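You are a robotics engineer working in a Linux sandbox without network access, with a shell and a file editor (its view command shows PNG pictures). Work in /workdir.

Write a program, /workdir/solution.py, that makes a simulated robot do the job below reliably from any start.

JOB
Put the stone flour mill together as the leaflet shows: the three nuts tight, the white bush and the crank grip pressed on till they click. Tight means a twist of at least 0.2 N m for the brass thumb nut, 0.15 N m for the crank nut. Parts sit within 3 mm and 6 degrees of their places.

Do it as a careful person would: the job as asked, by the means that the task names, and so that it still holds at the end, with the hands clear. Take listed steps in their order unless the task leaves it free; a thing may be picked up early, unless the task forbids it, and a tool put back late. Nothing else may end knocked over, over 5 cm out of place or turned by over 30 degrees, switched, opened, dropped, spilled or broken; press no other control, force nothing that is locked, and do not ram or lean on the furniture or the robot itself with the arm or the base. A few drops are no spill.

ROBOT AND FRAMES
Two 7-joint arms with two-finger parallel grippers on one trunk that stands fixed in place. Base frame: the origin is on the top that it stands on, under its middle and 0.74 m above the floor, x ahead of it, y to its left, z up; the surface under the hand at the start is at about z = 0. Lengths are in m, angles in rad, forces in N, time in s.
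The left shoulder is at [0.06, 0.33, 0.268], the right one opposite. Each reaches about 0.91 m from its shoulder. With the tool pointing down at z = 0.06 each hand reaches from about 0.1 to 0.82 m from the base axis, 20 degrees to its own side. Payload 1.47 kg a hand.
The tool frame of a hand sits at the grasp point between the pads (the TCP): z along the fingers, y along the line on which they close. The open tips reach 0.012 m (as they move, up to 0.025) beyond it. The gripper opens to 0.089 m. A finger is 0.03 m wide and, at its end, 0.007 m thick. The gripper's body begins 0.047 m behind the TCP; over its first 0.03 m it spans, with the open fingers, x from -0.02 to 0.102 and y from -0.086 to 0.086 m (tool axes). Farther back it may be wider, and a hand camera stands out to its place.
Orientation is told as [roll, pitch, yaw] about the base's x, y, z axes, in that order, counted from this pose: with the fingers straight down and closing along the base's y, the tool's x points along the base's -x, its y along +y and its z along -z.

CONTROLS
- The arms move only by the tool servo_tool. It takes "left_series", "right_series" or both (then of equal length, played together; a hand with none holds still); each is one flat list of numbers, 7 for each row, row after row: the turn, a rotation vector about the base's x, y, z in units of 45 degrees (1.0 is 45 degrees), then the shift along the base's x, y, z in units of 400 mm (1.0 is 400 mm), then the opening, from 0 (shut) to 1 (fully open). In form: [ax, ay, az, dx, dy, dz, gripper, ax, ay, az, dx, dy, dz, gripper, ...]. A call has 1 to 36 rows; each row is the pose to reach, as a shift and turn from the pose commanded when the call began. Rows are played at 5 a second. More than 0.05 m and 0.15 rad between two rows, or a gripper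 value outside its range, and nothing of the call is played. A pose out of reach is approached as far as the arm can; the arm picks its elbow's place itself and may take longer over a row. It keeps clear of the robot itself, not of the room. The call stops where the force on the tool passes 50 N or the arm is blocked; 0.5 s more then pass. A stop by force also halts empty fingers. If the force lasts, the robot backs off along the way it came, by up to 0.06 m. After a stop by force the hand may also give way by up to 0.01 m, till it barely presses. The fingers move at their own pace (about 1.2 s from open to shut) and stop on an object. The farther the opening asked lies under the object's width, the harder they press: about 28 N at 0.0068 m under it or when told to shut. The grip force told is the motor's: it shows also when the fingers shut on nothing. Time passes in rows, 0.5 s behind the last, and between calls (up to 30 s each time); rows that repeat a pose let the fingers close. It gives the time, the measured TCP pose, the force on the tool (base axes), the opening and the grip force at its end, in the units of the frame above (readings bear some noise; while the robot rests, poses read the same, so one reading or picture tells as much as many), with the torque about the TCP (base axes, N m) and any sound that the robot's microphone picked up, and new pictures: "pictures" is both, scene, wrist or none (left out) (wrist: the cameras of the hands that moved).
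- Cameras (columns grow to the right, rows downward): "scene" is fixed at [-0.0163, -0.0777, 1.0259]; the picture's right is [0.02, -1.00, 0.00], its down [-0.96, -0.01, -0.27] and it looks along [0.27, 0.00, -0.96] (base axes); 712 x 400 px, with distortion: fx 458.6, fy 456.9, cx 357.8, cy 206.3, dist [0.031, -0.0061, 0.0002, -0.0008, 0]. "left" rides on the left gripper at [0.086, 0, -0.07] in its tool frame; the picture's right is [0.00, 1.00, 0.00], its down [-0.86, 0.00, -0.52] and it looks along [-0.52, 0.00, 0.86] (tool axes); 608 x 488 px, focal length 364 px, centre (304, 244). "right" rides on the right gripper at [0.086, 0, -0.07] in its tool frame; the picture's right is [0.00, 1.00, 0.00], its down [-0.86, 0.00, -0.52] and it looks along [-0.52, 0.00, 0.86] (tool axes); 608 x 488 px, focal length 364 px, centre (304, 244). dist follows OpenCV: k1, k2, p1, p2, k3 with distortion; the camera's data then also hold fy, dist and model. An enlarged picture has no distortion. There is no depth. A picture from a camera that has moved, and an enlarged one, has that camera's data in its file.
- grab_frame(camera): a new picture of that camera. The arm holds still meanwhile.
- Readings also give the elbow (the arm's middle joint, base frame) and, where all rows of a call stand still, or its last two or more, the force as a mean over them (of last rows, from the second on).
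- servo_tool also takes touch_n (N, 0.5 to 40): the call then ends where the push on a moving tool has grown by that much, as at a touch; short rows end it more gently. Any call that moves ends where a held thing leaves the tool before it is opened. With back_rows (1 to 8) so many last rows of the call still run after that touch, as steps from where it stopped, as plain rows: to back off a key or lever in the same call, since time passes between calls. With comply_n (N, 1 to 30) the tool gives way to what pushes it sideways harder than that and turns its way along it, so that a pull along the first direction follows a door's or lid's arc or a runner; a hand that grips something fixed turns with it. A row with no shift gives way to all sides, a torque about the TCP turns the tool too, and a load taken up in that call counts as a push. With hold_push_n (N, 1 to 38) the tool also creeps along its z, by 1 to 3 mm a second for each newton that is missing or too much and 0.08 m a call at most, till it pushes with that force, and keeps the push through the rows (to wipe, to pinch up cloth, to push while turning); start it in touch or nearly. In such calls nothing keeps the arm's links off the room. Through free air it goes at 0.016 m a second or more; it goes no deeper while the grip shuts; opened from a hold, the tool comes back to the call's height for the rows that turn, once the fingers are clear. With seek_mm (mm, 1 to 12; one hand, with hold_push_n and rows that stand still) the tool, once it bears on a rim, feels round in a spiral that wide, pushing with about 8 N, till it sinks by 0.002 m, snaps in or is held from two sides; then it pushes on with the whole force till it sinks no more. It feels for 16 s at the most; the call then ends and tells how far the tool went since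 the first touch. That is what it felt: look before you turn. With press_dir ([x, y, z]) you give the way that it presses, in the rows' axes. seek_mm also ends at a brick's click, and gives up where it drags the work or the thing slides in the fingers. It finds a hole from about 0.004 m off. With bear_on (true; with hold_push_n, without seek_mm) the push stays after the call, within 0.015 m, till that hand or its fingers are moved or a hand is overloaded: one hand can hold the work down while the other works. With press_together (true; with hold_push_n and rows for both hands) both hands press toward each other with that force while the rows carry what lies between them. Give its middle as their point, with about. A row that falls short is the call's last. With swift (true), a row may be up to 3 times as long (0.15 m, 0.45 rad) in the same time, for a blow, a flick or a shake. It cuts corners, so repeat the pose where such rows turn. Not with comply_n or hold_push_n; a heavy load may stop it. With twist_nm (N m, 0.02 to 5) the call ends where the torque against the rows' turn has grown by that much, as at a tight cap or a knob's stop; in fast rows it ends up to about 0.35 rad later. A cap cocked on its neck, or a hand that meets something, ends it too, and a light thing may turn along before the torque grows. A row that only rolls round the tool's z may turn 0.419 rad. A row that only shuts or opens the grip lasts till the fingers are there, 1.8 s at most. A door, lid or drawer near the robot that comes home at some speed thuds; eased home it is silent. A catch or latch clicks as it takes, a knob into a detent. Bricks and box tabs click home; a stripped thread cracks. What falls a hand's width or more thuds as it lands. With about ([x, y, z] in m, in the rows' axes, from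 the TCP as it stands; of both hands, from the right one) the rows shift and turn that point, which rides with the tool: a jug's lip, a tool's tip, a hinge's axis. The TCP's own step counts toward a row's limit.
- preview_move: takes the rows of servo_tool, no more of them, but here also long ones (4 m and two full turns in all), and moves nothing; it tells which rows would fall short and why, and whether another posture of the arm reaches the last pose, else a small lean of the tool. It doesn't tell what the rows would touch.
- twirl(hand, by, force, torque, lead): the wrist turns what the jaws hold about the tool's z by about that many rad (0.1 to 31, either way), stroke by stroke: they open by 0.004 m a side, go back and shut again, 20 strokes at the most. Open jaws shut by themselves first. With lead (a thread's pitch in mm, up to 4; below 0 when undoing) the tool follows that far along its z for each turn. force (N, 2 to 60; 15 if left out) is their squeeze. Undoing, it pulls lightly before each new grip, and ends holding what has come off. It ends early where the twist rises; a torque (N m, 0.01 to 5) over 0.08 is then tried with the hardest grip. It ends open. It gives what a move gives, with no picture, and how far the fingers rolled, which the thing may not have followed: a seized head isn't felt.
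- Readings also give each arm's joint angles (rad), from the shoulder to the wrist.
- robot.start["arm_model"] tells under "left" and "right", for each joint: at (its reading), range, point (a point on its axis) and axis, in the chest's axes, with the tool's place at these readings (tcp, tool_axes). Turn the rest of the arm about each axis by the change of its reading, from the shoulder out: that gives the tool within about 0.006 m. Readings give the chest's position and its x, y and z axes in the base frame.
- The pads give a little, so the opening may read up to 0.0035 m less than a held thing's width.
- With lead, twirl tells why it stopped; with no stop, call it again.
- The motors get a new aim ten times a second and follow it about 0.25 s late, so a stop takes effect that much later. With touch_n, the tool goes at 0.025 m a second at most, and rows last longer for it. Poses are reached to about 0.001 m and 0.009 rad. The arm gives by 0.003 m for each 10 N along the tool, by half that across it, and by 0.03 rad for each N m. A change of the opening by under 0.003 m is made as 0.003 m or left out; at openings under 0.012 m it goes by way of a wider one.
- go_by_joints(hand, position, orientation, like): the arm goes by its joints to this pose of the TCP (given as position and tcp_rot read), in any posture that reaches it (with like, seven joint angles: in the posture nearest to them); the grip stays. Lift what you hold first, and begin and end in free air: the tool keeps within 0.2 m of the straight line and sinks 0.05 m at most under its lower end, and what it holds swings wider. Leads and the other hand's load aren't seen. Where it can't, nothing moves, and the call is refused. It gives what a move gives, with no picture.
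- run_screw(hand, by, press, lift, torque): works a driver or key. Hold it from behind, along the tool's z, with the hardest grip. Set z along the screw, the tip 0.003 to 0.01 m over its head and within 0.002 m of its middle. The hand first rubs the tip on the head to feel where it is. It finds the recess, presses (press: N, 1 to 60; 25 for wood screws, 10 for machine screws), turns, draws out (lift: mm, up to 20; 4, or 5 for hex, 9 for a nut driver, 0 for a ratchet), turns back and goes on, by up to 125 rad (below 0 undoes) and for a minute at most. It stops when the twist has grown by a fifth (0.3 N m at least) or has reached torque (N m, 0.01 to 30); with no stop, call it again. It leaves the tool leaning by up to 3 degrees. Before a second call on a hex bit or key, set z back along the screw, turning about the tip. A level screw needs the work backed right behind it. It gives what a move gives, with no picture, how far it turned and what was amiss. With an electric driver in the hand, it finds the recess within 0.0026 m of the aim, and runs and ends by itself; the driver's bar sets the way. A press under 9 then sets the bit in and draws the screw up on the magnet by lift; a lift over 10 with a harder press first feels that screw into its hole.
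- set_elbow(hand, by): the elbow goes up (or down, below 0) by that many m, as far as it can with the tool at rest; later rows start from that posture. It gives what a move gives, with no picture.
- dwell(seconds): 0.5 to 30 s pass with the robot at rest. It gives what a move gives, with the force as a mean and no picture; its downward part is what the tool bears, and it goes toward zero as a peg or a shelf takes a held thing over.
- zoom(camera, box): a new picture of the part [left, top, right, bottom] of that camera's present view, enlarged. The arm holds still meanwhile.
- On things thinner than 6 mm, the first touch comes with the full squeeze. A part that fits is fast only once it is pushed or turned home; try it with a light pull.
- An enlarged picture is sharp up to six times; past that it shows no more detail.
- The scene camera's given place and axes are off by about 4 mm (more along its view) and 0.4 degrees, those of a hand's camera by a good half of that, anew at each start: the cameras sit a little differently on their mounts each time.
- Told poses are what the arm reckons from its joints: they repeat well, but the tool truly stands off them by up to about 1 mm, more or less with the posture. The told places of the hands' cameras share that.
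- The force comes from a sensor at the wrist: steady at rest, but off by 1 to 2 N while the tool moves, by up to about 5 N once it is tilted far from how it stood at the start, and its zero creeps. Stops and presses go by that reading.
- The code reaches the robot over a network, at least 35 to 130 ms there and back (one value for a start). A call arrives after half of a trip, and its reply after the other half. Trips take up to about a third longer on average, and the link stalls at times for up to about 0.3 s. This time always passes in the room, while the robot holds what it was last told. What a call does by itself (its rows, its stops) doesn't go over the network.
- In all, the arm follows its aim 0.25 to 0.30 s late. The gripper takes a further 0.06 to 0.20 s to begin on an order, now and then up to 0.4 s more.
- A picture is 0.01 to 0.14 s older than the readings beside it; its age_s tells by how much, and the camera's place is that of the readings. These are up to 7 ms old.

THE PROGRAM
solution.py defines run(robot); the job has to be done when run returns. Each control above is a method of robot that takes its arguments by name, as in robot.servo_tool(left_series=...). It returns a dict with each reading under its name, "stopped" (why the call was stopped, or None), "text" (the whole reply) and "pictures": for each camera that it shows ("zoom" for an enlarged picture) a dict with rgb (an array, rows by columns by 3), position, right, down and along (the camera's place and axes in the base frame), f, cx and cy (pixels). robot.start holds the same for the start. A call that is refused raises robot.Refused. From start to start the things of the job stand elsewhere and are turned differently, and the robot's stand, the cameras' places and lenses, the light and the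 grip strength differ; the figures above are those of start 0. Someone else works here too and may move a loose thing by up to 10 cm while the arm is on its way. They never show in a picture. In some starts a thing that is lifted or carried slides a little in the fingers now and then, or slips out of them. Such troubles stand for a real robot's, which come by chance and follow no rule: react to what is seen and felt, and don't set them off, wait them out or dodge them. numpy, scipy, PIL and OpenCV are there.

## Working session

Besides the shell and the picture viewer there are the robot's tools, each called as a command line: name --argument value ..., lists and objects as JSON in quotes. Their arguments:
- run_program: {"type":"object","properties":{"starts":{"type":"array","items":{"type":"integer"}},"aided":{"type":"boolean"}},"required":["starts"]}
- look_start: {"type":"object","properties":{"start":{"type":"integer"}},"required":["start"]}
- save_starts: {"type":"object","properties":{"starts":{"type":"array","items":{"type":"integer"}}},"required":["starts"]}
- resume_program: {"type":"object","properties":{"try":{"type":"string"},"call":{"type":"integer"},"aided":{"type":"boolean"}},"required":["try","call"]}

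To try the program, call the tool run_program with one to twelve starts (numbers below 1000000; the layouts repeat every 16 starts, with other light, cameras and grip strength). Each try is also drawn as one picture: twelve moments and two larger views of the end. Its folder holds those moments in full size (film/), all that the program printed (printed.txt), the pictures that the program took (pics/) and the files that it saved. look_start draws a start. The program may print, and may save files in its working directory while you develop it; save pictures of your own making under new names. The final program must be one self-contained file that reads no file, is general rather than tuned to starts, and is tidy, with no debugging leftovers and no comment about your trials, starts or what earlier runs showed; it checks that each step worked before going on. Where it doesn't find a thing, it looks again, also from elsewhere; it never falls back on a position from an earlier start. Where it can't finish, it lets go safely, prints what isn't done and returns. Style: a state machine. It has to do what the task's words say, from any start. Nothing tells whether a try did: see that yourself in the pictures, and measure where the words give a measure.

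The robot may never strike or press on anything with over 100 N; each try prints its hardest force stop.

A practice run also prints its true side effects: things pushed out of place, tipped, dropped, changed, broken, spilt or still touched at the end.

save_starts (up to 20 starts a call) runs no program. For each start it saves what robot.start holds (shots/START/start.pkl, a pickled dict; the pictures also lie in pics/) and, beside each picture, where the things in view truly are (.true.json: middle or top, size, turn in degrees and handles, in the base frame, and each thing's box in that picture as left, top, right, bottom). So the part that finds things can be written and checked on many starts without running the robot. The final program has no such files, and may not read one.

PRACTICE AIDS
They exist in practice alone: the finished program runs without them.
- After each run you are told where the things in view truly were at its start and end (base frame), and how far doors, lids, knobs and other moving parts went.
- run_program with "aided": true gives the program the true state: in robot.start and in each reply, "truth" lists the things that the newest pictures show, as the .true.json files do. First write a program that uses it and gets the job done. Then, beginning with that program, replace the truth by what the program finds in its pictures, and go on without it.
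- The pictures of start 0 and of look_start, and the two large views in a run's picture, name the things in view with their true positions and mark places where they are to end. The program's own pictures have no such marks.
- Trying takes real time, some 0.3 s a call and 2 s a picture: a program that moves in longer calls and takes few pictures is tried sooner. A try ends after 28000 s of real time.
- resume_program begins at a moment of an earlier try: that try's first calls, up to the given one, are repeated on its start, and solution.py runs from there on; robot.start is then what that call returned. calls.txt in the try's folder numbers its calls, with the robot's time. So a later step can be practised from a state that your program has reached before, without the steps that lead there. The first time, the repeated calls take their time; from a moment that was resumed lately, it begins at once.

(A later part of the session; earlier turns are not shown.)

```bash
cd /workdir/work; cat src/a_geometry.py src/b_vision.py
```

```text
"""Assembles the stone flour mill as its leaflet shows.

The hand cameras survey the table, a wire model of each part is fitted to close
pictures before it is picked and again before it is fitted, and every fit is felt
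and looked at before the state machine goes on to the leaflet's next step.
"""
import collections
import enum
import functools
import itertools
import math
from dataclasses import dataclass, field

import cv2
import numpy as np
from scipy.spatial.transform import Rotation

cv2.setNumThreads(1)
MM = 0.001
TURN = 2 * math.pi
UP = np.array([0.0, 0.0, 1.0])


# ---------------------------------------------------------------- geometry

def wrap(angle, period=TURN):
    """The angle brought into one period around zero."""
    return (angle + period / 2) % period - period / 2


def turned(vector):
    return Rotation.from_rotvec(vector).as_matrix()


def turn_of(matrix):
    return Rotation.from_matrix(matrix).as_rotvec()


def about_z(angle):
    c, s = math.cos(angle), math.sin(angle)
    return np.array([[c, -s, 0.0], [s, c, 0.0], [0.0, 0.0, 1.0]])


def unit(vectors):
    return vectors / np.maximum(np.linalg.norm(vectors, axis=-1, keepdims=True), 1e-12)


def cross(a, b):
    return np.array([a[1] * b[2] - a[2] * b[1], a[2] * b[0] - a[0] * b[2], a[0] * b[1] - a[1] * b[0]])


def angle_about(axis, a, b):
    """The turn about an axis that takes one direction across it to another."""
    return math.atan2(cross(a, b) @ axis, a @ b)


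def apart(a, b):
    """The distance between two points as seen from above."""
    return math.hypot(a[0] - b[0], a[1] - b[1])


class Pose:
    """A rigid placement; `a @ b` chains two, and calling one maps points."""

    def __init__(self, p=(0.0, 0.0, 0.0), R=None):
        self.p = np.array(p, float)
        self.R = np.eye(3) if R is None else np.array(R, float)

    def __matmul__(self, other):
        return Pose(self(other.p), self.R @ other.R)

    def __call__(self, points):
        return np.asarray(points) @ self.R.T + self.p

    @property
    def inverse(self):
        return Pose(-self.R.T @ self.p, self.R.T)

    @property
    def yaw(self):
        """The heading, taken from the y axis."""
        return math.atan2(-self.R[0, 1], self.R[1, 1])

    @property
    def lean(self):
        """The angle between the z axis and straight up."""
        return math.acos(np.clip(self.R[2, 2], -1, 1))

    def shifted(self, by):
        return Pose(self.p + by, self.R)

    def raised(self, by):
        return Pose(self.p + by * UP, self.R)

    def advanced(self, by):
        return Pose(self.p + by * self.R[:, 2], self.R)

    def angle_to(self, other):
        return math.acos(min(max((np.sum(self.R * other.R) - 1) / 2, -1), 1))

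    def spun(self, angle, around=None):
        """Turned about the vertical through a point (its own origin if none is given)."""
        around = self.p if around is None else around
        return Pose(around + about_z(angle) @ (self.p - around), about_z(angle) @ self.R)


def flat(x, y, z=0.0, yaw=0.0):
    return Pose((x, y, z), about_z(yaw))


# ---------------------------------------------------------------- solids (sizes in mm)

def arc(radius, start=0.0, end=360.0, at=(0.0, 0.0), count=None):
    count = count or max(3, round(abs(end - start) / 7.5) + 1)
    angles = np.radians(np.linspace(start, end, count))
    return np.column_stack([at[0] + radius * np.cos(angles), at[1] + radius * np.sin(angles)])


def hexagon(across_flats):
    return arc(across_flats / math.sqrt(3), 30, 390, count=7)


def rectangle(x0, x1, y0, y1, corner=0.0):
    if not corner:
        return np.array([(x1, y1), (x0, y1), (x0, y0), (x1, y0)], float)
    centres = [(x1 - corner, y1 - corner), (x0 + corner, y1 - corner),
               (x0 + corner, y0 + corner), (x1 - corner, y0 + corner)]
    return np.vstack([arc(corner, 90 * i, 90 * i + 90, c, 5) for i, c in enumerate(centres)])


def along(points, step, closed=True):
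    """Evenly spaced points and directions on a polyline."""
    points = np.vstack([points, points[:1]]) if closed else np.asarray(points)
    legs = np.diff(points, axis=0)
    ends = np.concatenate([[0.0], np.cumsum(np.linalg.norm(legs, axis=1))])
    count = max(1, round(ends[-1] / step))
    marks = (np.arange(count) + 0.5) * ends[-1] / count
    leg = np.clip(np.searchsorted(ends, marks) - 1, 0, len(legs) - 1)
    ways = unit(legs[leg])
    return points[leg] + ways * (marks - ends[leg])[:, None], ways


def level(loop, z):
    return np.column_stack([loop, np.full(len(loop), z)])


class Stencil:
    """Tells which points of a plane lie well within an outline that may have holes."""
    CELL = 0.15 * MM

    def __init__(self, loops):
        self.low = loops[0].min(0) - 3 * self.CELL
        size = np.ceil((loops[0].max(0) - self.low) / self.CELL).astype(int) + 4
        image = np.zeros(size[::-1], np.uint8)
        for i, loop in enumerate(loops):
            corners = np.round(((loop - self.low) / self.CELL - 0.5) * 16).astype(np.int32)
            cv2.fillPoly(image, [corners], int(i == 0), shift=4)
        self.image = cv2.erode(image, np.ones((3, 3), np.uint8)).astype(bool)

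    def holds(self, a, b):
        rows, columns = self.image.shape
        i = np.clip((b - self.low[1]) / self.CELL, 0, rows - 1).astype(np.int32)
        j = np.clip((a - self.low[0]) / self.CELL, 0, columns - 1).astype(np.int32)
        return self.image[i, j]


class Lathe:
    """A solid of revolution: a closed profile of (radius, height), anticlockwise."""

    def __init__(self, profile, at=(0.0, 0.0)):
        self.profile = np.array(profile, float) * MM
        self.at = np.array([at[0], at[1], 0.0]) * MM
        section = self.profile.copy()
        section[section[:, 0] == 0, 0] = -MM
        self.stencil = Stencil([section])
        radius = self.profile[:, 0].max()
        self.low = self.at + (-radius, -radius, self.profile[:, 1].min())
        self.high = self.at + (radius, radius, self.profile[:, 1].max())

    def holds(self, points):
        q = points - self.at
        return self.stencil.holds(np.hypot(q[..., 0], q[..., 1]), q[..., 2])

    def edges(self, eye, step):
        eye = eye - self.at
        bearing, distance = math.atan2(eye[1], eye[0]), math.hypot(eye[0], eye[1])
        for (r0, z0), (r1, z1) in zip(self.profile, np.roll(self.profile, -1, axis=0)):
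            if r0 > 0:
                angles = np.linspace(0, TURN, max(12, round(TURN * r0 / step)), endpoint=False)
                c, s = np.cos(angles), np.sin(angles)
                yield self.at + level(np.column_stack([c, s]) * r0, z0), level(np.column_stack([-s, c]), 0.0)
            if r0 > 0 and z1 - z0 > 2 * MM:
                grazing = (r0 + (r1 - r0) / (z1 - z0) * (eye[2] - z0)) / max(distance, 1e-9)
                for side in (-1, 1) if abs(grazing) < 1 else ():
                    angle = bearing + side * math.acos(grazing)
                    c, s = math.cos(angle), math.sin(angle)
                    yield along(self.at + [(r0 * c, r0 * s, z0), (r1 * c, r1 * s, z1)], step, False)


class Prism:
    """An outline with holes, drawn out between two heights."""

    def __init__(self, loops, z0, z1):
        self.loops = [np.array(loop, float) * MM for loop in loops]
        self.stencil = Stencil(self.loops)
        self.low = np.append(self.loops[0].min(0), z0 * MM)
        self.high = np.append(self.loops[0].max(0), z1 * MM)

    def holds(self, points):
        between = (points[..., 2] > self.low[2] + 0.1 * MM) & (points[..., 2] < self.high[2] - 0.1 * MM)
        return between & self.stencil.holds(points[..., 0], points[..., 1])

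    def edges(self, eye, step):
        for loop in self.loops:
            yield along(level(loop, self.low[2]), step)
            yield along(level(loop, self.high[2]), step)
            if len(loop) <= 7:
                for x, y in loop[:6]:
                    yield along(np.array([(x, y, self.low[2]), (x, y, self.high[2])]), step, False)


class Wire:
    """A line on a surface, with no body of its own."""

    def __init__(self, points, closed=True):
        self.points, self.closed = np.array(points, float) * MM, closed
        self.low, self.high = self.points.min(0), self.points.max(0)

    def holds(self, points):
        return np.zeros(points.shape[:-1], bool)

    def edges(self, eye, step):
        yield along(self.points, step, self.closed)


class Box:
    """A plain body that hides and obstructs, but has no edges to fit."""

    def __init__(self, x0, x1, y0, y1, z0, z1):
        self.low, self.high = np.sort(np.array([(x0, y0, z0), (x1, y1, z1)], float) * MM, axis=0)

    def holds(self, points):
        return np.ones(points.shape[:-1], bool)


def block(x0, x1, y0, y1, z0, z1):
    return Prism([rectangle(x0, x1, y0, y1)], z0, z1)


def tube(inner, outer, z0, z1, bevel=0.0, at=(0.0, 0.0)):
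    """A tube or rod whose top is bevelled on the outside."""
    top = [(outer, z1 - bevel), (outer - bevel, z1)] if bevel else [(outer, z1)]
    return Lathe([(inner, z0), (outer, z0), *top, (inner, z1)], at)


def hidden(points, eye, bodies):
    """Which points are out of an eye's sight behind bodies, each a (solids, pose) pair."""
    out = np.zeros(len(points), bool)
    for solids, pose in bodies:
        local = pose.inverse(points)
        ways = unit(pose.inverse(eye) - local)
        slope = 1 / np.where(np.abs(ways) < 1e-9, 1e-9, ways)
        for solid in solids:
            a, b = (solid.low - local) * slope, (solid.high - local) * slope
            enter, leave = np.maximum(np.minimum(a, b).max(1), 0.3 * MM), np.maximum(a, b).min(1)
            i = np.flatnonzero((leave > enter) & ~out)
            if len(i):
                share = np.linspace(0, 1, 40) ** 1.4
                depth = enter[i, None] + (leave - enter)[i, None] * share
                out[i] = solid.holds(local[i, None] + depth[..., None] * ways[i, None]).any(1)
    return out


# ---------------------------------------------------------------- fitting models to pictures

class View:
    """A picture with its camera, and the bodies that ride in front of that camera."""

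    def __init__(self, picture, pose, bodies=()):
        self.pose = pose
        self.rgb = np.ascontiguousarray(picture["rgb"], np.uint8)
        self.f = float(picture["f"])
        self.centre = np.array([picture["cx"], picture["cy"]], float) - 0.5
        self.size = np.array(self.rgb.shape[1::-1])
        self.bodies = list(bodies)

    def project(self, points):
        q = (np.asarray(points) - self.pose.p) @ self.pose.R
        return q[..., :2] * (self.f / np.maximum(q[..., 2:], 1e-3)) + self.centre

    def rays(self, pixels):
        q = (np.asarray(pixels, float) - self.centre) / self.f
        return np.concatenate([q, np.ones_like(q[..., :1])], -1) @ self.pose.R.T

    def on_level(self, pixels, z):
        rays = self.rays(pixels)
        return self.pose.p + rays * ((z - self.pose.p[2]) / np.minimum(rays[..., 2:], -1e-6))

    def shows(self, pixels, margin=3):
        return np.all((pixels >= margin) & (pixels < self.size - 1 - margin), axis=-1)

    def grain(self, point):
        """The width of a pixel at a point."""
        return float((point - self.pose.p) @ self.pose.R[:, 2]) / self.f


def sampled(image, pixels):
    grid = np.asarray(pixels, np.float32)
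    values = cv2.remap(image, grid.reshape(len(grid), -1, 2), None, cv2.INTER_LINEAR,
                       borderMode=cv2.BORDER_REPLICATE)
    return values.reshape(grid.shape[:-1] + image.shape[2:])


class Edges:
    """How sharply a picture changes across any line, with soft shading taken out."""

    def __init__(self, rgb, blur):
        tone = np.log(rgb.astype(np.float32) + 40)
        band = cv2.GaussianBlur(tone, (0, 0), blur) - cv2.GaussianBlur(tone, (0, 0), 3 * blur)
        self.gx, self.gy = (cv2.Sobel(band, -1, *d, scale=blur / 8) for d in ((1, 0), (0, 1)))
        noise = float(np.median(np.linalg.norm(self.gx[::4, ::4], axis=-1)))
        self.faint = max(3.5 * noise, 0.008)

    def across(self, pixels, normals):
        change = sampled(self.gx, pixels) * normals[..., :1] + sampled(self.gy, pixels) * normals[..., 1:]
        return np.linalg.norm(change, axis=-1) / self.faint

    def fan(self, count):
        """The clearness (0 to 1) of edges at every pixel, for so many directions of the normal."""
        xx, yy, xy = (np.einsum("ijk,ijk->ij", a, b) / self.faint ** 2
                      for a, b in ((self.gx, self.gx), (self.gy, self.gy), (self.gx, self.gy)))
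        layers = []
        for angle in np.arange(count) * math.pi / count:
            c, s = math.cos(angle), math.sin(angle)
            across = c * c * xx + s * s * yy + 2 * c * s * xy
            strength = np.sqrt(np.maximum(2 * across - xx - yy, 0))
            layers.append(strength / (strength + 2.0))
        return np.array(layers, np.float32)


@dataclass
class Freedom:
    """How far a pose may be off: shifts and turns along three axes, to search and to trust."""
    search: tuple
    spread: tuple
    turns: tuple = ((0.0, 0.0, 0.0),)
    axes: np.ndarray = field(default_factory=lambda: np.eye(3))


@dataclass
class Fit:
    pose: Pose
    share: float
    count: int


def contour(solids, pose, view, step, bodies=()):
    """The model's edge points in sight: their places, pixels and normals in the picture."""
    pieces = [piece for solid in solids for piece in solid.edges(pose.inverse(view.pose.p), step)]
    points = pose(np.vstack([piece[0] for piece in pieces]))
    ways = np.vstack([piece[1] for piece in pieces]) @ pose.R.T
    pixels = view.project(points)
    runs = view.project(points + 0.1 * MM * ways) - pixels
    keep = view.shows(pixels) & (np.linalg.norm(runs, axis=1) > 0.02 * MM / view.grain(pose.p))
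    keep[keep] = ~hidden(points[keep], view.pose.p, [(solids, pose), *bodies, *view.bodies])
    return points[keep], pixels[keep], unit(runs[keep])[:, ::-1] * (1, -1)


def flow(view, points, directions):
    """How the pixels of points move per metre along directions."""
    still = view.project(points)
    return np.stack([(view.project(points + 1e-5 * d) - still) / 1e-5 for d in directions], axis=-1)


def extent(solids):
    low, high = np.min([s.low for s in solids], 0), np.max([s.high for s in solids], 0)
    return (low + high) / 2, float(np.linalg.norm(high - low)) / 2


def search_pose(solids, pose, view, freedom, bodies, cell):
    """The pose, out of a grid of shifts and the given turns, that the picture's edges bear out best."""
    middle, radius = extent(solids)
    shrink = min(1.0, view.grain(pose(middle)) / (0.7 * cell))
    size = np.maximum(np.round(view.size * shrink).astype(int), 8)
    fan = Edges(cv2.resize(view.rgb, tuple(size), interpolation=cv2.INTER_AREA), 1.0).fan(8)
    ranges = [np.arange(-round(r / cell), round(r / cell) + 1) * cell for r in freedom.search]
    shifts = np.stack(np.meshgrid(*ranges), -1).reshape(-1, 3)
    best = (-1.0, pose)
    for turn in freedom.turns:
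        R = turned(freedom.axes @ turn) @ pose.R
        trial = Pose(pose(middle) - R @ middle, R)
        points, pixels, normals = contour(solids, trial, view, max(radius / 14, MM), bodies)
        if len(points) < 12:
            continue
        layer = np.round(np.arctan2(normals[:, 1], normals[:, 0]) * 8 / math.pi).astype(int) % 8
        moves = flow(view, points, freedom.axes.T)
        for chunk in np.array_split(shifts, len(shifts) // 800 + 1):
            at = ((pixels[..., None] + moves @ chunk.T + 0.5) * (size / view.size)[:, None]).astype(np.int32)
            rows, columns = np.clip(at[:, 1], 0, size[1] - 1), np.clip(at[:, 0], 0, size[0] - 1)
            scores = fan[layer[:, None], rows, columns].mean(0)
            if scores.max() > best[0]:
                best = (scores.max(), trial.shifted(freedom.axes @ chunk[scores.argmax()]))
    return best[1]


def nearest_edges(edges, pixels, normals, reach):
    """For each point, the offset (pixels) to the likeliest edge across it, and that edge's clearness."""
    offsets = np.arange(-math.ceil(reach) - 1, math.ceil(reach) + 1.1, 0.5)
    strength = edges.across(pixels[:, None] + offsets[:, None] * normals[:, None], normals[:, None])
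    before, here, after = strength[:, :-2], strength[:, 1:-1], strength[:, 2:]
    peaks = (here >= before) & (here > after)
    worth = peaks * here / (here + 2.0) * np.exp(-(offsets[1:-1] / reach) ** 2)
    i, j = np.arange(len(pixels)), worth.argmax(1)
    bend = np.minimum(before[i, j] - 2 * here[i, j] + after[i, j], -1e-6)
    fine = np.clip(0.5 * (before[i, j] - after[i, j]) / bend, -0.5, 0.5)
    return offsets[j + 1] + 0.5 * fine, peaks[i, j] * here[i, j] ** 2 / (here[i, j] ** 2 + 1)


def fit_model(solids, pose, views, freedom, bodies=(), pivot=None):
    """Fits a model's edges to pictures, from a guess that may be off by the given freedom."""
    middle, radius = extent(solids)
    pivot = middle if pivot is None else pivot
    if any(freedom.search) or len(freedom.turns) > 1:
        pose = search_pose(solids, pose, views[0], freedom, bodies, max(0.5 * MM, views[0].grain(pose.p)))
    guess = pose
    spread = np.maximum(np.array(freedom.spread, float), 1e-7)
    maps = [Edges(view.rgb, float(np.clip(0.1 * MM / view.grain(pose(middle)), 0.8, 1.4))) for view in views]
    share, count = 0.0, 0
    for reach in (0.8 * MM, 0.6 * MM, 0.4 * MM, 0.3 * MM, 0.25 * MM, 0.25 * MM):
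        rows, misses, weights, hits = [], [], [], []
        for view, edges in zip(views, maps):
            points, pixels, normals = contour(solids, pose, view, max(radius / 35, 0.4 * MM), bodies)
            if len(points) < 12:
                continue
            grain = view.grain(pose(middle))
            span = max(reach / grain, 1.5)
            offsets, clearness = nearest_edges(edges, pixels, normals, span)
            levers = points - pose(pivot)
            motions = [*freedom.axes.T, *(np.cross(axis, levers) for axis in freedom.axes.T)]
            rows.append(np.einsum("nk,nkj->nj", normals, flow(view, points, motions)))
            misses.append(offsets)
            scatter = max(0.5, 0.04 * MM / grain) * math.sqrt(max(len(points) / 40, 1))
            weights.append(clearness / (1 + (2.5 * offsets / span) ** 2) / scatter ** 2)
            hits.append((clearness > 0.5) & (np.abs(offsets) < 0.7 * span))
        if not rows:
            return Fit(guess, 0.0, 0)
        J, miss, weight, hit = map(np.concatenate, (rows, misses, weights, hits))
        off = np.concatenate([pose(pivot) - guess(pivot), turn_of(pose.R @ guess.R.T)])
        off = (off.reshape(2, 3) @ freedom.axes).ravel()
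        step = np.linalg.solve(J.T @ (J * weight[:, None]) + np.diag(spread ** -2),
                               J.T @ (weight * miss) - off / spread ** 2)
        R = turned(freedom.axes @ step[3:]) @ pose.R
        pose = Pose(pose(pivot) + freedom.axes @ step[:3] - R @ pivot, R)
        share, count = float(hit.mean()), len(hit)
    return Fit(pose, share, count)
```

```bash
cd /workdir/work; cat src/c_parts.py src/d_arm.py
```

```text
# ---------------------------------------------------------------- the kit (sizes in mm)

SIXTH = TURN / 6
ALL_ROUND = tuple(range(0, 360, 15))


class Hold:
    """Where the jaws can take an upright part: its width there, the place of their tips, their headings."""

    def __init__(self, width, tips, at=(0, 0), headings=ALL_ROUND):
        self.width, self.spot, self.headings = width * MM, np.array([*at, tips]) * MM, np.radians(headings)
        self.opening = self.width + min(16 * MM, 2 * self.width + 8 * MM)


class Kind:
    """A sort of part: its shape upright on its foot, its holds (the first is the one for fitting it),
    and the turn after which it looks the same (none if it is round)."""

    def __init__(self, name, solids, holds, period=0.0):
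        self.name, self.solids, self.holds, self.period = name, solids, holds, period
        self.low = np.min([solid.low for solid in solids], axis=0)
        self.high = np.max([solid.high for solid in solids], axis=0)
        self.middle, self.height = (self.low + self.high) / 2, self.high[2]
        self.corners = np.array(list(itertools.product(*zip(self.low, self.high))))


def ring(outer, height, bevel, inner, lead_in):
    return Lathe([(inner, 0), (outer, 0), (outer, height - bevel), (outer - bevel, height),
                  (inner + lead_in, height), (inner, height - lead_in)])


def knob(radius, height):
    return Lathe([(0, 0), (7, 0), (7, 5), (radius, 5), (radius, height - 0.9), (radius - 0.9, height), (0, height)])


def base_solids():
    return [Prism([rectangle(-72, 72, -45, 45, 8)], 0, 46), Prism([rectangle(-71, 71, -44, 44, 7)], 46, 47),
            tube(0, 26.1, 47, 51, 1.2), tube(0, 3.9, 51, 81.5, 1.2),
            *(tube(0, 2.95, 47, 119.3, 1.0, (x, 0)) for x in (-54, 54)),
            Wire([(-29.8, -45.02, 3), (29.8, -45.02, 3), (29.8, -45.02, 39), (-29.8, -45.02, 39)])]


def drawer_solids():
    """The origin lies where the front plate meets the box."""
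    return [Prism([rectangle(-27.3, 27.3, 0, 77.2), rectangle(-24.2, 24.2, 0.01, 74.1)], 0, 27.3),
            block(-24.2, 24.2, 0, 74.1, 0, 3.2), block(-33.6, 33.6, -5.8, 0, 0, 32.6),
            Prism([rectangle(-5.8, 5.8, -27.7, -5.8, 2)], 6, 25.3)]


def runner_solids():
    return [Lathe([(10.5, 0), (23.7, 0), (23.7, 19), (22.7, 20), (10.5, 20)]),
            Prism([arc(10.45), hexagon(12.3)], 10, 20), tube(4.2, 10.45, 0, 10),
            *(Wire(level(arc(2.9, at=at), 20)) for at in arc(14.4, 0, 300, count=6))]


def bridge_solids():
    half = np.vstack([[(38, -10.9), (65.2, -12.5), (65.2, 12.5), (38, 10.9)], arc(29.8, 21.5, 158.5, count=24)])
    return [Prism([np.vstack([half, -half]), arc(16.5), arc(3.8, at=(54, 0)), arc(3.8, at=(-54, 0))], 0, 7.5)]


def crank_solids():
    outline = np.vstack([arc(11.9, 34.3, 325.7, count=40), arc(9, -132, 132, (72, 0), 34)])
    return [Prism([outline, hexagon(10.5)], 0, 7.7), tube(0, 3, 7.7, 25.3, 0.9, (72, 0))]


def shaft_solids():
    return [Prism([hexagon(11.5)], 1, 10), tube(0, 7, 10, 93.1), Prism([hexagon(10)], 93.1, 99.2),
            Prism([hexagon(8.4)], 100.5, 100.7), tube(0, 3, 100.7, 114.7, 1.0)]


def hopper_solids():
    return [Lathe([(12.5, 0), (15.5, 0), (15.5, 5), (18, 5), (29.6, 36), (29.6, 56), (27.6, 56), (26.6, 55),
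                   (26.6, 36), (12.5, 5)])]


def plug(bore, stem, step, flange, height):
    return Lathe([(bore, 0), (stem, 0), (stem, step), (flange, step), (flange, height - 0.85),
                  (flange - 0.85, height), (bore, height)])


def grip_solids():
    return [Lathe([(3.2, 0), (8.9, 0), (10.85, 1.9), (10.85, 19.2), (12.3, 28), (10.9, 35), (7, 37.5), (0, 37.5),
                   (0, 20), (3.2, 20)])]


ACROSS, LENGTHWISE, SLANTING = (0, 180), (90, 270), (-35, 35, 145, 215)
PIN = (72, 0)
BASE = Kind("base", base_solids(), [Hold(7.8, 55, headings=ACROSS + SLANTING)], TURN)
CORK = Kind("cork pad", [ring(23.7, 8, 0.5, 4.25, 1)], [Hold(47.2, 1.5)])
DRAWER = Kind("drawer", drawer_solids(), [Hold(11.6, 7, (0, -23), LENGTHWISE), Hold(54.6, 8, (0, 35), LENGTHWISE),
                                          Hold(3.1, 10, (0, 75.6), ACROSS)], TURN)
SPRING = Kind("spring", [tube(4.9, 6.6, 1.3, 14.8)], [Hold(14, 3)])
BED = Kind("bed stone", [ring(23.7, 16, 0.9, 7.9, 1)], [Hold(48, 3)])
RUNNER = Kind("runner stone", runner_solids(), [Hold(48, 4)], SIXTH)
PILLAR = Kind("pillar", [ring(8.75, 53, 0.5, 3.5, 0.7)], [Hold(18, 30)])
CASING = Kind("casing", [ring(29.7, 53, 0.7, 26.7, 0.7)], [Hold(59.6, 30)])
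BRIDGE = Kind("bridge", bridge_solids(), [Hold(59, 1.3, headings=ACROSS), Hold(59, 1.3, headings=SLANTING)], TURN / 2)
NUT = Kind("brass nut", [knob(12.35, 17)], [Hold(25.4, 6)])
HOPPER = Kind("hopper", hopper_solids(), [Hold(59.8, 37)])
SHAFT = Kind("shaft", shaft_solids(), [Hold(14, 77)], SIXTH)
LID = Kind("lid", [Lathe([(9.4, 0), (26, 0), (26, 6), (29.7, 6), (29.7, 13.1), (28.9, 13.9), (10.3, 13.9),
                          (9.4, 13)])], [Hold(59, 7)])
BUSH = Kind("bush", [plug(7.3, 9, 7.5, 13.25, 15.9)], [Hold(26.8, 9)])
CRANK = Kind("crank", crank_solids(), [Hold(13.8, 1.3, (29, 0), ACROSS), Hold(24, 1.3, headings=SLANTING)], TURN)
WASHER = Kind("washer", [ring(10.55, 4.8, 0.4, 3.45, 0.6)], [Hold(21.2, 0.9)])
CRANK_NUT = Kind("crank nut", [knob(13.3, 17.2)], [Hold(27.2, 6)])
GRIP = Kind("crank grip", grip_solids(), [Hold(24.6, 20)])


class State(enum.Enum):
    SURVEY = "look over the table and find the parts"
    CHOOSE = "work out what is to be done next"
    LOCATE = "look at a part from close by"
    SEARCH = "look for a part that is not where it was"
    GRASP = "pick it up"
    SET_DOWN = "put it on a free spot of the table"
    ALIGN = "bring it over the mill and measure both"
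    INSERT = "lower it to its seat"
    SLIDE = "push the drawer in"
    CHECK = "let go and see that it sits"
    TIGHTEN = "turn a nut tight"
    PRESS = "press the bush home"
    SQUEEZE = "squeeze the grip home"
    FINISH = "set the crank as the leaflet shows it"
    RECOVER = "get clear after trouble"
    LEAVE = "take the hands away and report"


class Step:
    """One part's fitting. Its seat lies in the frame of the part it ends on (the height in that of the base);
    it meets the part it slips over at the entry height, is set with so much push (N),
    and may rest proud of its seat until it is made fast."""

    def __init__(self, kind, at, entry, onto=BASE, over=None, push=12.0, fasten=None, proud=0.0, twist=0.0):
        self.kind, self.at, self.entry, self.proud = kind, np.array(at) * MM, entry * MM, proud * MM
        self.onto, self.over, self.push, self.fasten, self.twist = onto, over or onto, push, fasten, twist
        self.period = SIXTH if kind is CRANK else kind.period


LEAFLET = [
    Step(CORK, (0, 0, 51), 81.5),
    Step(DRAWER, (0, -45, 5), 5, push=6),
    Step(SPRING, (0, 0, 59), 81.5),
    Step(BED, (0, 0, 59), 78),
    Step(RUNNER, (0, 0, 75.5), 81.5),
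    Step(PILLAR, (54, 0, 47), 119),
    Step(PILLAR, (-54, 0, 47), 119),
    Step(CASING, (0, 0, 47), 95.5),
    Step(BRIDGE, (0, 0, 100), 119),
    Step(NUT, (54, 0, 107.5), 119, fasten=State.TIGHTEN, proud=6.5, twist=0.2),
    Step(NUT, (-54, 0, 107.5), 119, fasten=State.TIGHTEN, proud=6.5, twist=0.2),
    Step(HOPPER, (0, 0, 102.3), 107.5, BRIDGE),
    Step(SHAFT, (0, 0, 83.4), 95.5, RUNNER),
    Step(LID, (0, 0, 152.3), 158.3, HOPPER),
    Step(BUSH, (0, 0, 158.3), 176.5, LID, SHAFT, fasten=State.PRESS, proud=1.2),
    Step(CRANK, (0, 0, 176.3), 183, SHAFT, push=5),
    Step(WASHER, (0, 0, 184.2), 198, SHAFT),
    Step(CRANK_NUT, (0, 0, 189), 198, SHAFT, fasten=State.TIGHTEN, proud=5.4, twist=0.15),
    Step(GRIP, (*PIN, 184.2), 201.6, CRANK, push=2.5, fasten=State.SQUEEZE, proud=1.5),
]


# ---------------------------------------------------------------- the arms

OPEN = 0.0888
DOWN = np.diag([-1.0, 1.0, -1.0])
MOUNT = Pose((0.0855, 0.0, -0.0695), turned((0.0, -0.5436, 0.0)) @ about_z(math.pi / 2))
SIDES = ("left", "right")
UPPER_ARM, FOREARM, ELBOW_SET, WRIST, WRIST_OFFSET = 0.2977, 0.3512, 0.2225, 0.247, 0.076
LINK_RADIUS = 0.055


class Trouble(Exception):
    """A step did not go as it should; the state machine decides what comes next."""


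def hand_pose(p, yaw, pitch=0.0):
    """A tool pose with the fingers down, pitched about the line on which they close."""
    return Pose(p, about_z(yaw) @ turned((0.0, pitch, 0.0)) @ DOWN)


def tip_length(opening):
    """How far the finger tips reach beyond the TCP."""
    return math.sqrt(0.055 ** 2 - (0.035465 - (OPEN - opening) / 2) ** 2) - 0.030


def line(start, goal, step=0.04, turn=0.13):
    """Rows from one pose straight to another."""
    swing = turn_of(goal.R @ start.R.T)
    count = max(1, math.ceil(np.linalg.norm(goal.p - start.p) / step), math.ceil(np.linalg.norm(swing) / turn))
    return [Pose(start.p + (goal.p - start.p) * share, turned(swing * share) @ start.R)
            for share in np.arange(1, count + 1) / count]


def path(start, legs):
    """Rows along several legs, each a goal with the length of its rows."""
    rows = []
    for goal, step in legs:
        rows += line(rows[-1] if rows else start, goal, step)
    return rows


def fingers(opening):
    """The two fingers as solids in the tool's frame."""
    half, tip = opening / 2 / MM, tip_length(opening) / MM
    return [Box(-15, 15, side * half, side * (half + thick), tip - high, tip - low)
            for side in (-1, 1) for thick, low, high in ((7.3, 0, 11), (14, 11, 58))]


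def hand_body(opening):
    """The rest of the gripper, its camera and the wrist as solids in the tool's frame."""
    half, tip = opening / 2 / MM, tip_length(opening) / MM
    knuckle = min(86, half + 50)
    return [Box(-19, 19, -half - 25, half + 25, -70, tip - 58), Box(-27, 27, -50, 50, -100, -47),
            Box(-19, 19, -knuckle, knuckle, -100, -min(35 + 0.6 * half, 58)), Box(-38, 38, -50, 50, -160, -100),
            Box(27, 103, -17, 17, -100, -62), Box(-56, -35, -25, 25, -118, -78), Box(-46, 46, -46, 46, -300, -160)]


def finger_lines(opening):
    """The straight edges of the fingers that their own camera sees."""
    half, tip = opening / 2 / MM, tip_length(opening) / MM - 1.25
    lines = []
    for s in (-1, 1):
        lines += [[(-10, s * half, tip), (10, s * half, tip)],
                  [(-14, s * half, tip - 5), (-14, s * half, tip - 32)],
                  [(15, s * (half + 6.95), tip - 5), (15, s * (half + 6.95), tip - 16)]]
    return [Wire(points, closed=False) for points in lines]


def camera_mount(pictures):
    """How a camera sits on its hand, from where its pictures show the open fingers."""
    freedom = Freedom((8 * MM,) * 3, (5 * MM,) * 3 + (0.003,) * 3)
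    mounts = [fit_model(finger_lines(OPEN), Pose(), [View(picture, MOUNT)], freedom, pivot=MOUNT.p).pose.inverse
              for picture in pictures]
    shift = np.median([mount.p for mount in mounts], axis=0)
    return min(mounts, key=lambda mount: np.linalg.norm(mount.p - shift)) @ MOUNT


class Arm:
    """One arm: its latest readings, the pose it was last told, what it holds, and its camera."""

    def __init__(self, robot, side):
        self.robot, self.side = robot, side
        self.sign = 1 if side == "left" else -1
        self.model = {name: np.array(value, float) for name, value in robot.start["arm_model"][side].items()}
        self.chest = np.array(robot.start["chest position"], float)
        self.shoulder = self.chest + self.model["point"][0]
        self.parking = hand_pose((0.28, self.sign * 0.73, 0.34), self.sign * 1.07 + math.pi)
        self.mount, self.lens = MOUNT, robot.start["pictures"][side]
        self.opening = OPEN
        self.load = self.in_hand = None
        self.note(robot.start)
        self.aim = self.tool

    def note(self, reply):
        def reading(name):
            return np.array(reply[f"{self.side}_{name}"], float)

        self.tool = Pose(reading("position"), Rotation.from_euler("xyz", reading("tcp_rot")).as_matrix() @ DOWN)
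        self.force, self.joints = reading("wrist_force"), reading("joint angles")
        self.width = float(reading("gripper_width"))
        self.reply = reply
        if self.load:
            self.load.pose = self.tool @ self.in_hand

    @property
    def clicked(self):
        return any(sound in str(self.reply.get("heard")) for sound in ("snap", "click"))

    # -- posture

    def posture(self, pose):
        """The joint angles that reach a pose with the elbow straight up, and the spare reach."""
        hub, z = pose((0.0, 0.0, -WRIST)) - self.shoulder, pose.R[:, 2]
        forearm = unit(hub * (1, 1, 0))
        for _ in range(6):
            offset = unit(forearm - (forearm @ z) * z)
            x, y, up = hub - WRIST_OFFSET * offset
            bearing, out = math.atan2(y, x), math.hypot(x, y)
            span = math.hypot(out, up)
            bend = (UPPER_ARM ** 2 + span ** 2 - FOREARM ** 2) / (2 * UPPER_ARM * span)
            upper = math.atan2(up, out) + math.acos(min(max(bend, -1), 1))
            fore = math.atan2(up - UPPER_ARM * math.sin(upper), out - UPPER_ARM * math.cos(upper)) - ELBOW_SET
            forearm = np.array([math.cos(fore) * math.cos(bearing), math.cos(fore) * math.sin(bearing), math.sin(fore)])
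        across = np.array([-math.sin(bearing), math.cos(bearing), 0.0])
        roll = angle_about(forearm, across, cross(forearm, z))
        wind = angle_about(z, offset, pose.R[:, 0])
        joints = np.array([-self.sign * bearing, 1.392 - upper, 0.0, 0.1815 + upper - fore, -self.sign * roll,
                           math.acos(min(max(forearm @ z, -1), 1)), -self.sign * wind])
        return joints, UPPER_ARM + FOREARM - 5 * MM - span

    def frames(self, joints):
        """The tool's pose at these joint angles, and points along the arm from the shoulder to the wrist."""
        pose, points = Pose(self.chest), []
        for point, R in zip(self.model["point"], turned(self.model["axis"] * (joints - self.model["at"])[:, None])):
            points.append(pose(point))
            pose = pose @ Pose(point - R @ point, R)
        links = np.vstack([np.linspace(points[a], points[b], 6)[1:] for a, b in ((1, 3), (3, 4))])
        return pose @ Pose(self.model["tcp"], self.model["tool_axes"].T), links

    def swing(self, start, goal):
        """What the arm passes through when its joints turn evenly from one posture to another."""
        count = 3 + int(np.abs(goal - start) @ (20, 15, 10, 15, 8, 8, 3))
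        return [self.frames(joints) for joints in np.linspace(start, goal, count)]

    def within_reach(self, pose):
        inward = unit((self.shoulder - pose.p) * (1, 1, 0))
        for _ in range(60):
            if self.posture(pose)[1] >= 0.008:
                break
            pose = pose.shifted(0.004 * inward)
        return pose

    # -- motion

    def series(self, rows):
        values = []
        for pose in rows:
            values += [*turn_of(pose.R @ self.aim.R.T) / (math.pi / 4), *(pose.p - self.aim.p) / 0.4,
                       min(max(self.opening / OPEN, 0.0), 1.0)]
        return [float(value) for value in values]

    def servo(self, rows, **options):
        self.note(self.robot.servo_tool(**{f"{self.side}_series": self.series(rows)}, pictures="none", **options))

    def arrived(self, goal):
        """Tells whether the tool got to where it was sent, and keeps track of the pose it was told."""
        off, twist = self.tool.p - goal.p, turn_of(self.tool.R @ goal.R.T)
        there = not self.reply["stopped"] and np.linalg.norm(off) < 4 * MM and np.linalg.norm(twist) < 0.04
        self.aim = Pose(goal.p + 0.15 * off, turned(0.15 * twist) @ goal.R) if there else self.tool
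        return there

    def play(self, rows, **options):
        """Plays rows and tells whether all of them were reached."""
        while rows:
            count = len(list(itertools.takewhile(lambda row: row.angle_to(self.aim) < 2.9, rows[:36])))
            now, rows = rows[:count], rows[count:]
            self.servo(now, **options)
            if not self.arrived(now[-1]):
                return False
        return True

    def move(self, goal, step=0.04, **options):
        return self.play(line(self.aim, goal, step), **options)

    def set_opening(self, opening):
        self.opening = opening
        self.play([self.aim])

    def swing_to(self, goal):
        """Goes by the joints to a pose, in the plain elbow-up posture."""
        orientation = Rotation.from_matrix(goal.R @ DOWN).as_euler("xyz")
        try:
            self.note(self.robot.go_by_joints(hand=self.side, position=goal.p.tolist(),
                                              orientation=orientation.tolist(), like=self.posture(goal)[0].tolist()))
        except self.robot.Refused:
            return False
        return self.arrived(goal)

    def twirl(self, by, torque):
        """Screws on what lies between the jaws, and tells whether the torque was reached."""
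        self.note(self.robot.twirl(hand=self.side, by=by, torque=torque, lead=1))
        self.aim, self.opening = self.tool, self.width
        return "torque" in str(self.reply["stopped"])

    def lean(self, force):
        """Presses straight down, making up for the arm's give, and tells whether something clicked."""
        outward, start = unit((self.aim.p - self.shoulder) * (1, 1, 0)), self.aim
        clicked = False
        for _ in range(16):
            more = min(force + 2 - self.force[2], 4)
            goal = self.aim.shifted(MM * (0.12 * self.force * (1, 1, 0) - more * (0.45 * UP + 0.2 * outward)))
            self.servo([goal])
            self.aim, clicked = goal, self.clicked
            if clicked or self.reply["stopped"] or self.force[2] > force or start.p[2] - self.tool.p[2] > 6 * MM:
                break
        if self.reply["stopped"]:
            self.aim = self.tool
        self.move(start, 4 * MM)
        return clicked

    # -- the camera

    def view_of(self, picture, tool=None):
        tool = tool or self.tool
        return View(picture, tool @ self.mount, [(fingers(self.width), tool)])

    def picture(self):
        return self.robot.grab_frame(camera=self.side)["pictures"][self.side]

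    def close_view(self, points, margin=4 * MM):
        """An enlarged picture that takes in the given points."""
        whole = self.view_of(self.lens)
        size = whole.size.astype(float)
        pixels = np.clip(whole.project(points), 0, size)
        span = np.ptp(pixels, axis=0) + 2 * margin / abs(whole.grain(np.mean(points, axis=0)))
        half = size / 2 * np.clip((span / size).max(), 1 / 6, 1.0)
        middle = np.clip((pixels.min(0) + pixels.max(0)) / 2, half, size - half)
        box = [int(round(value)) for value in (*(middle - half), *(middle + half))]
        return self.view_of(self.robot.zoom(camera=self.side, box=box)["pictures"]["zoom"])
```

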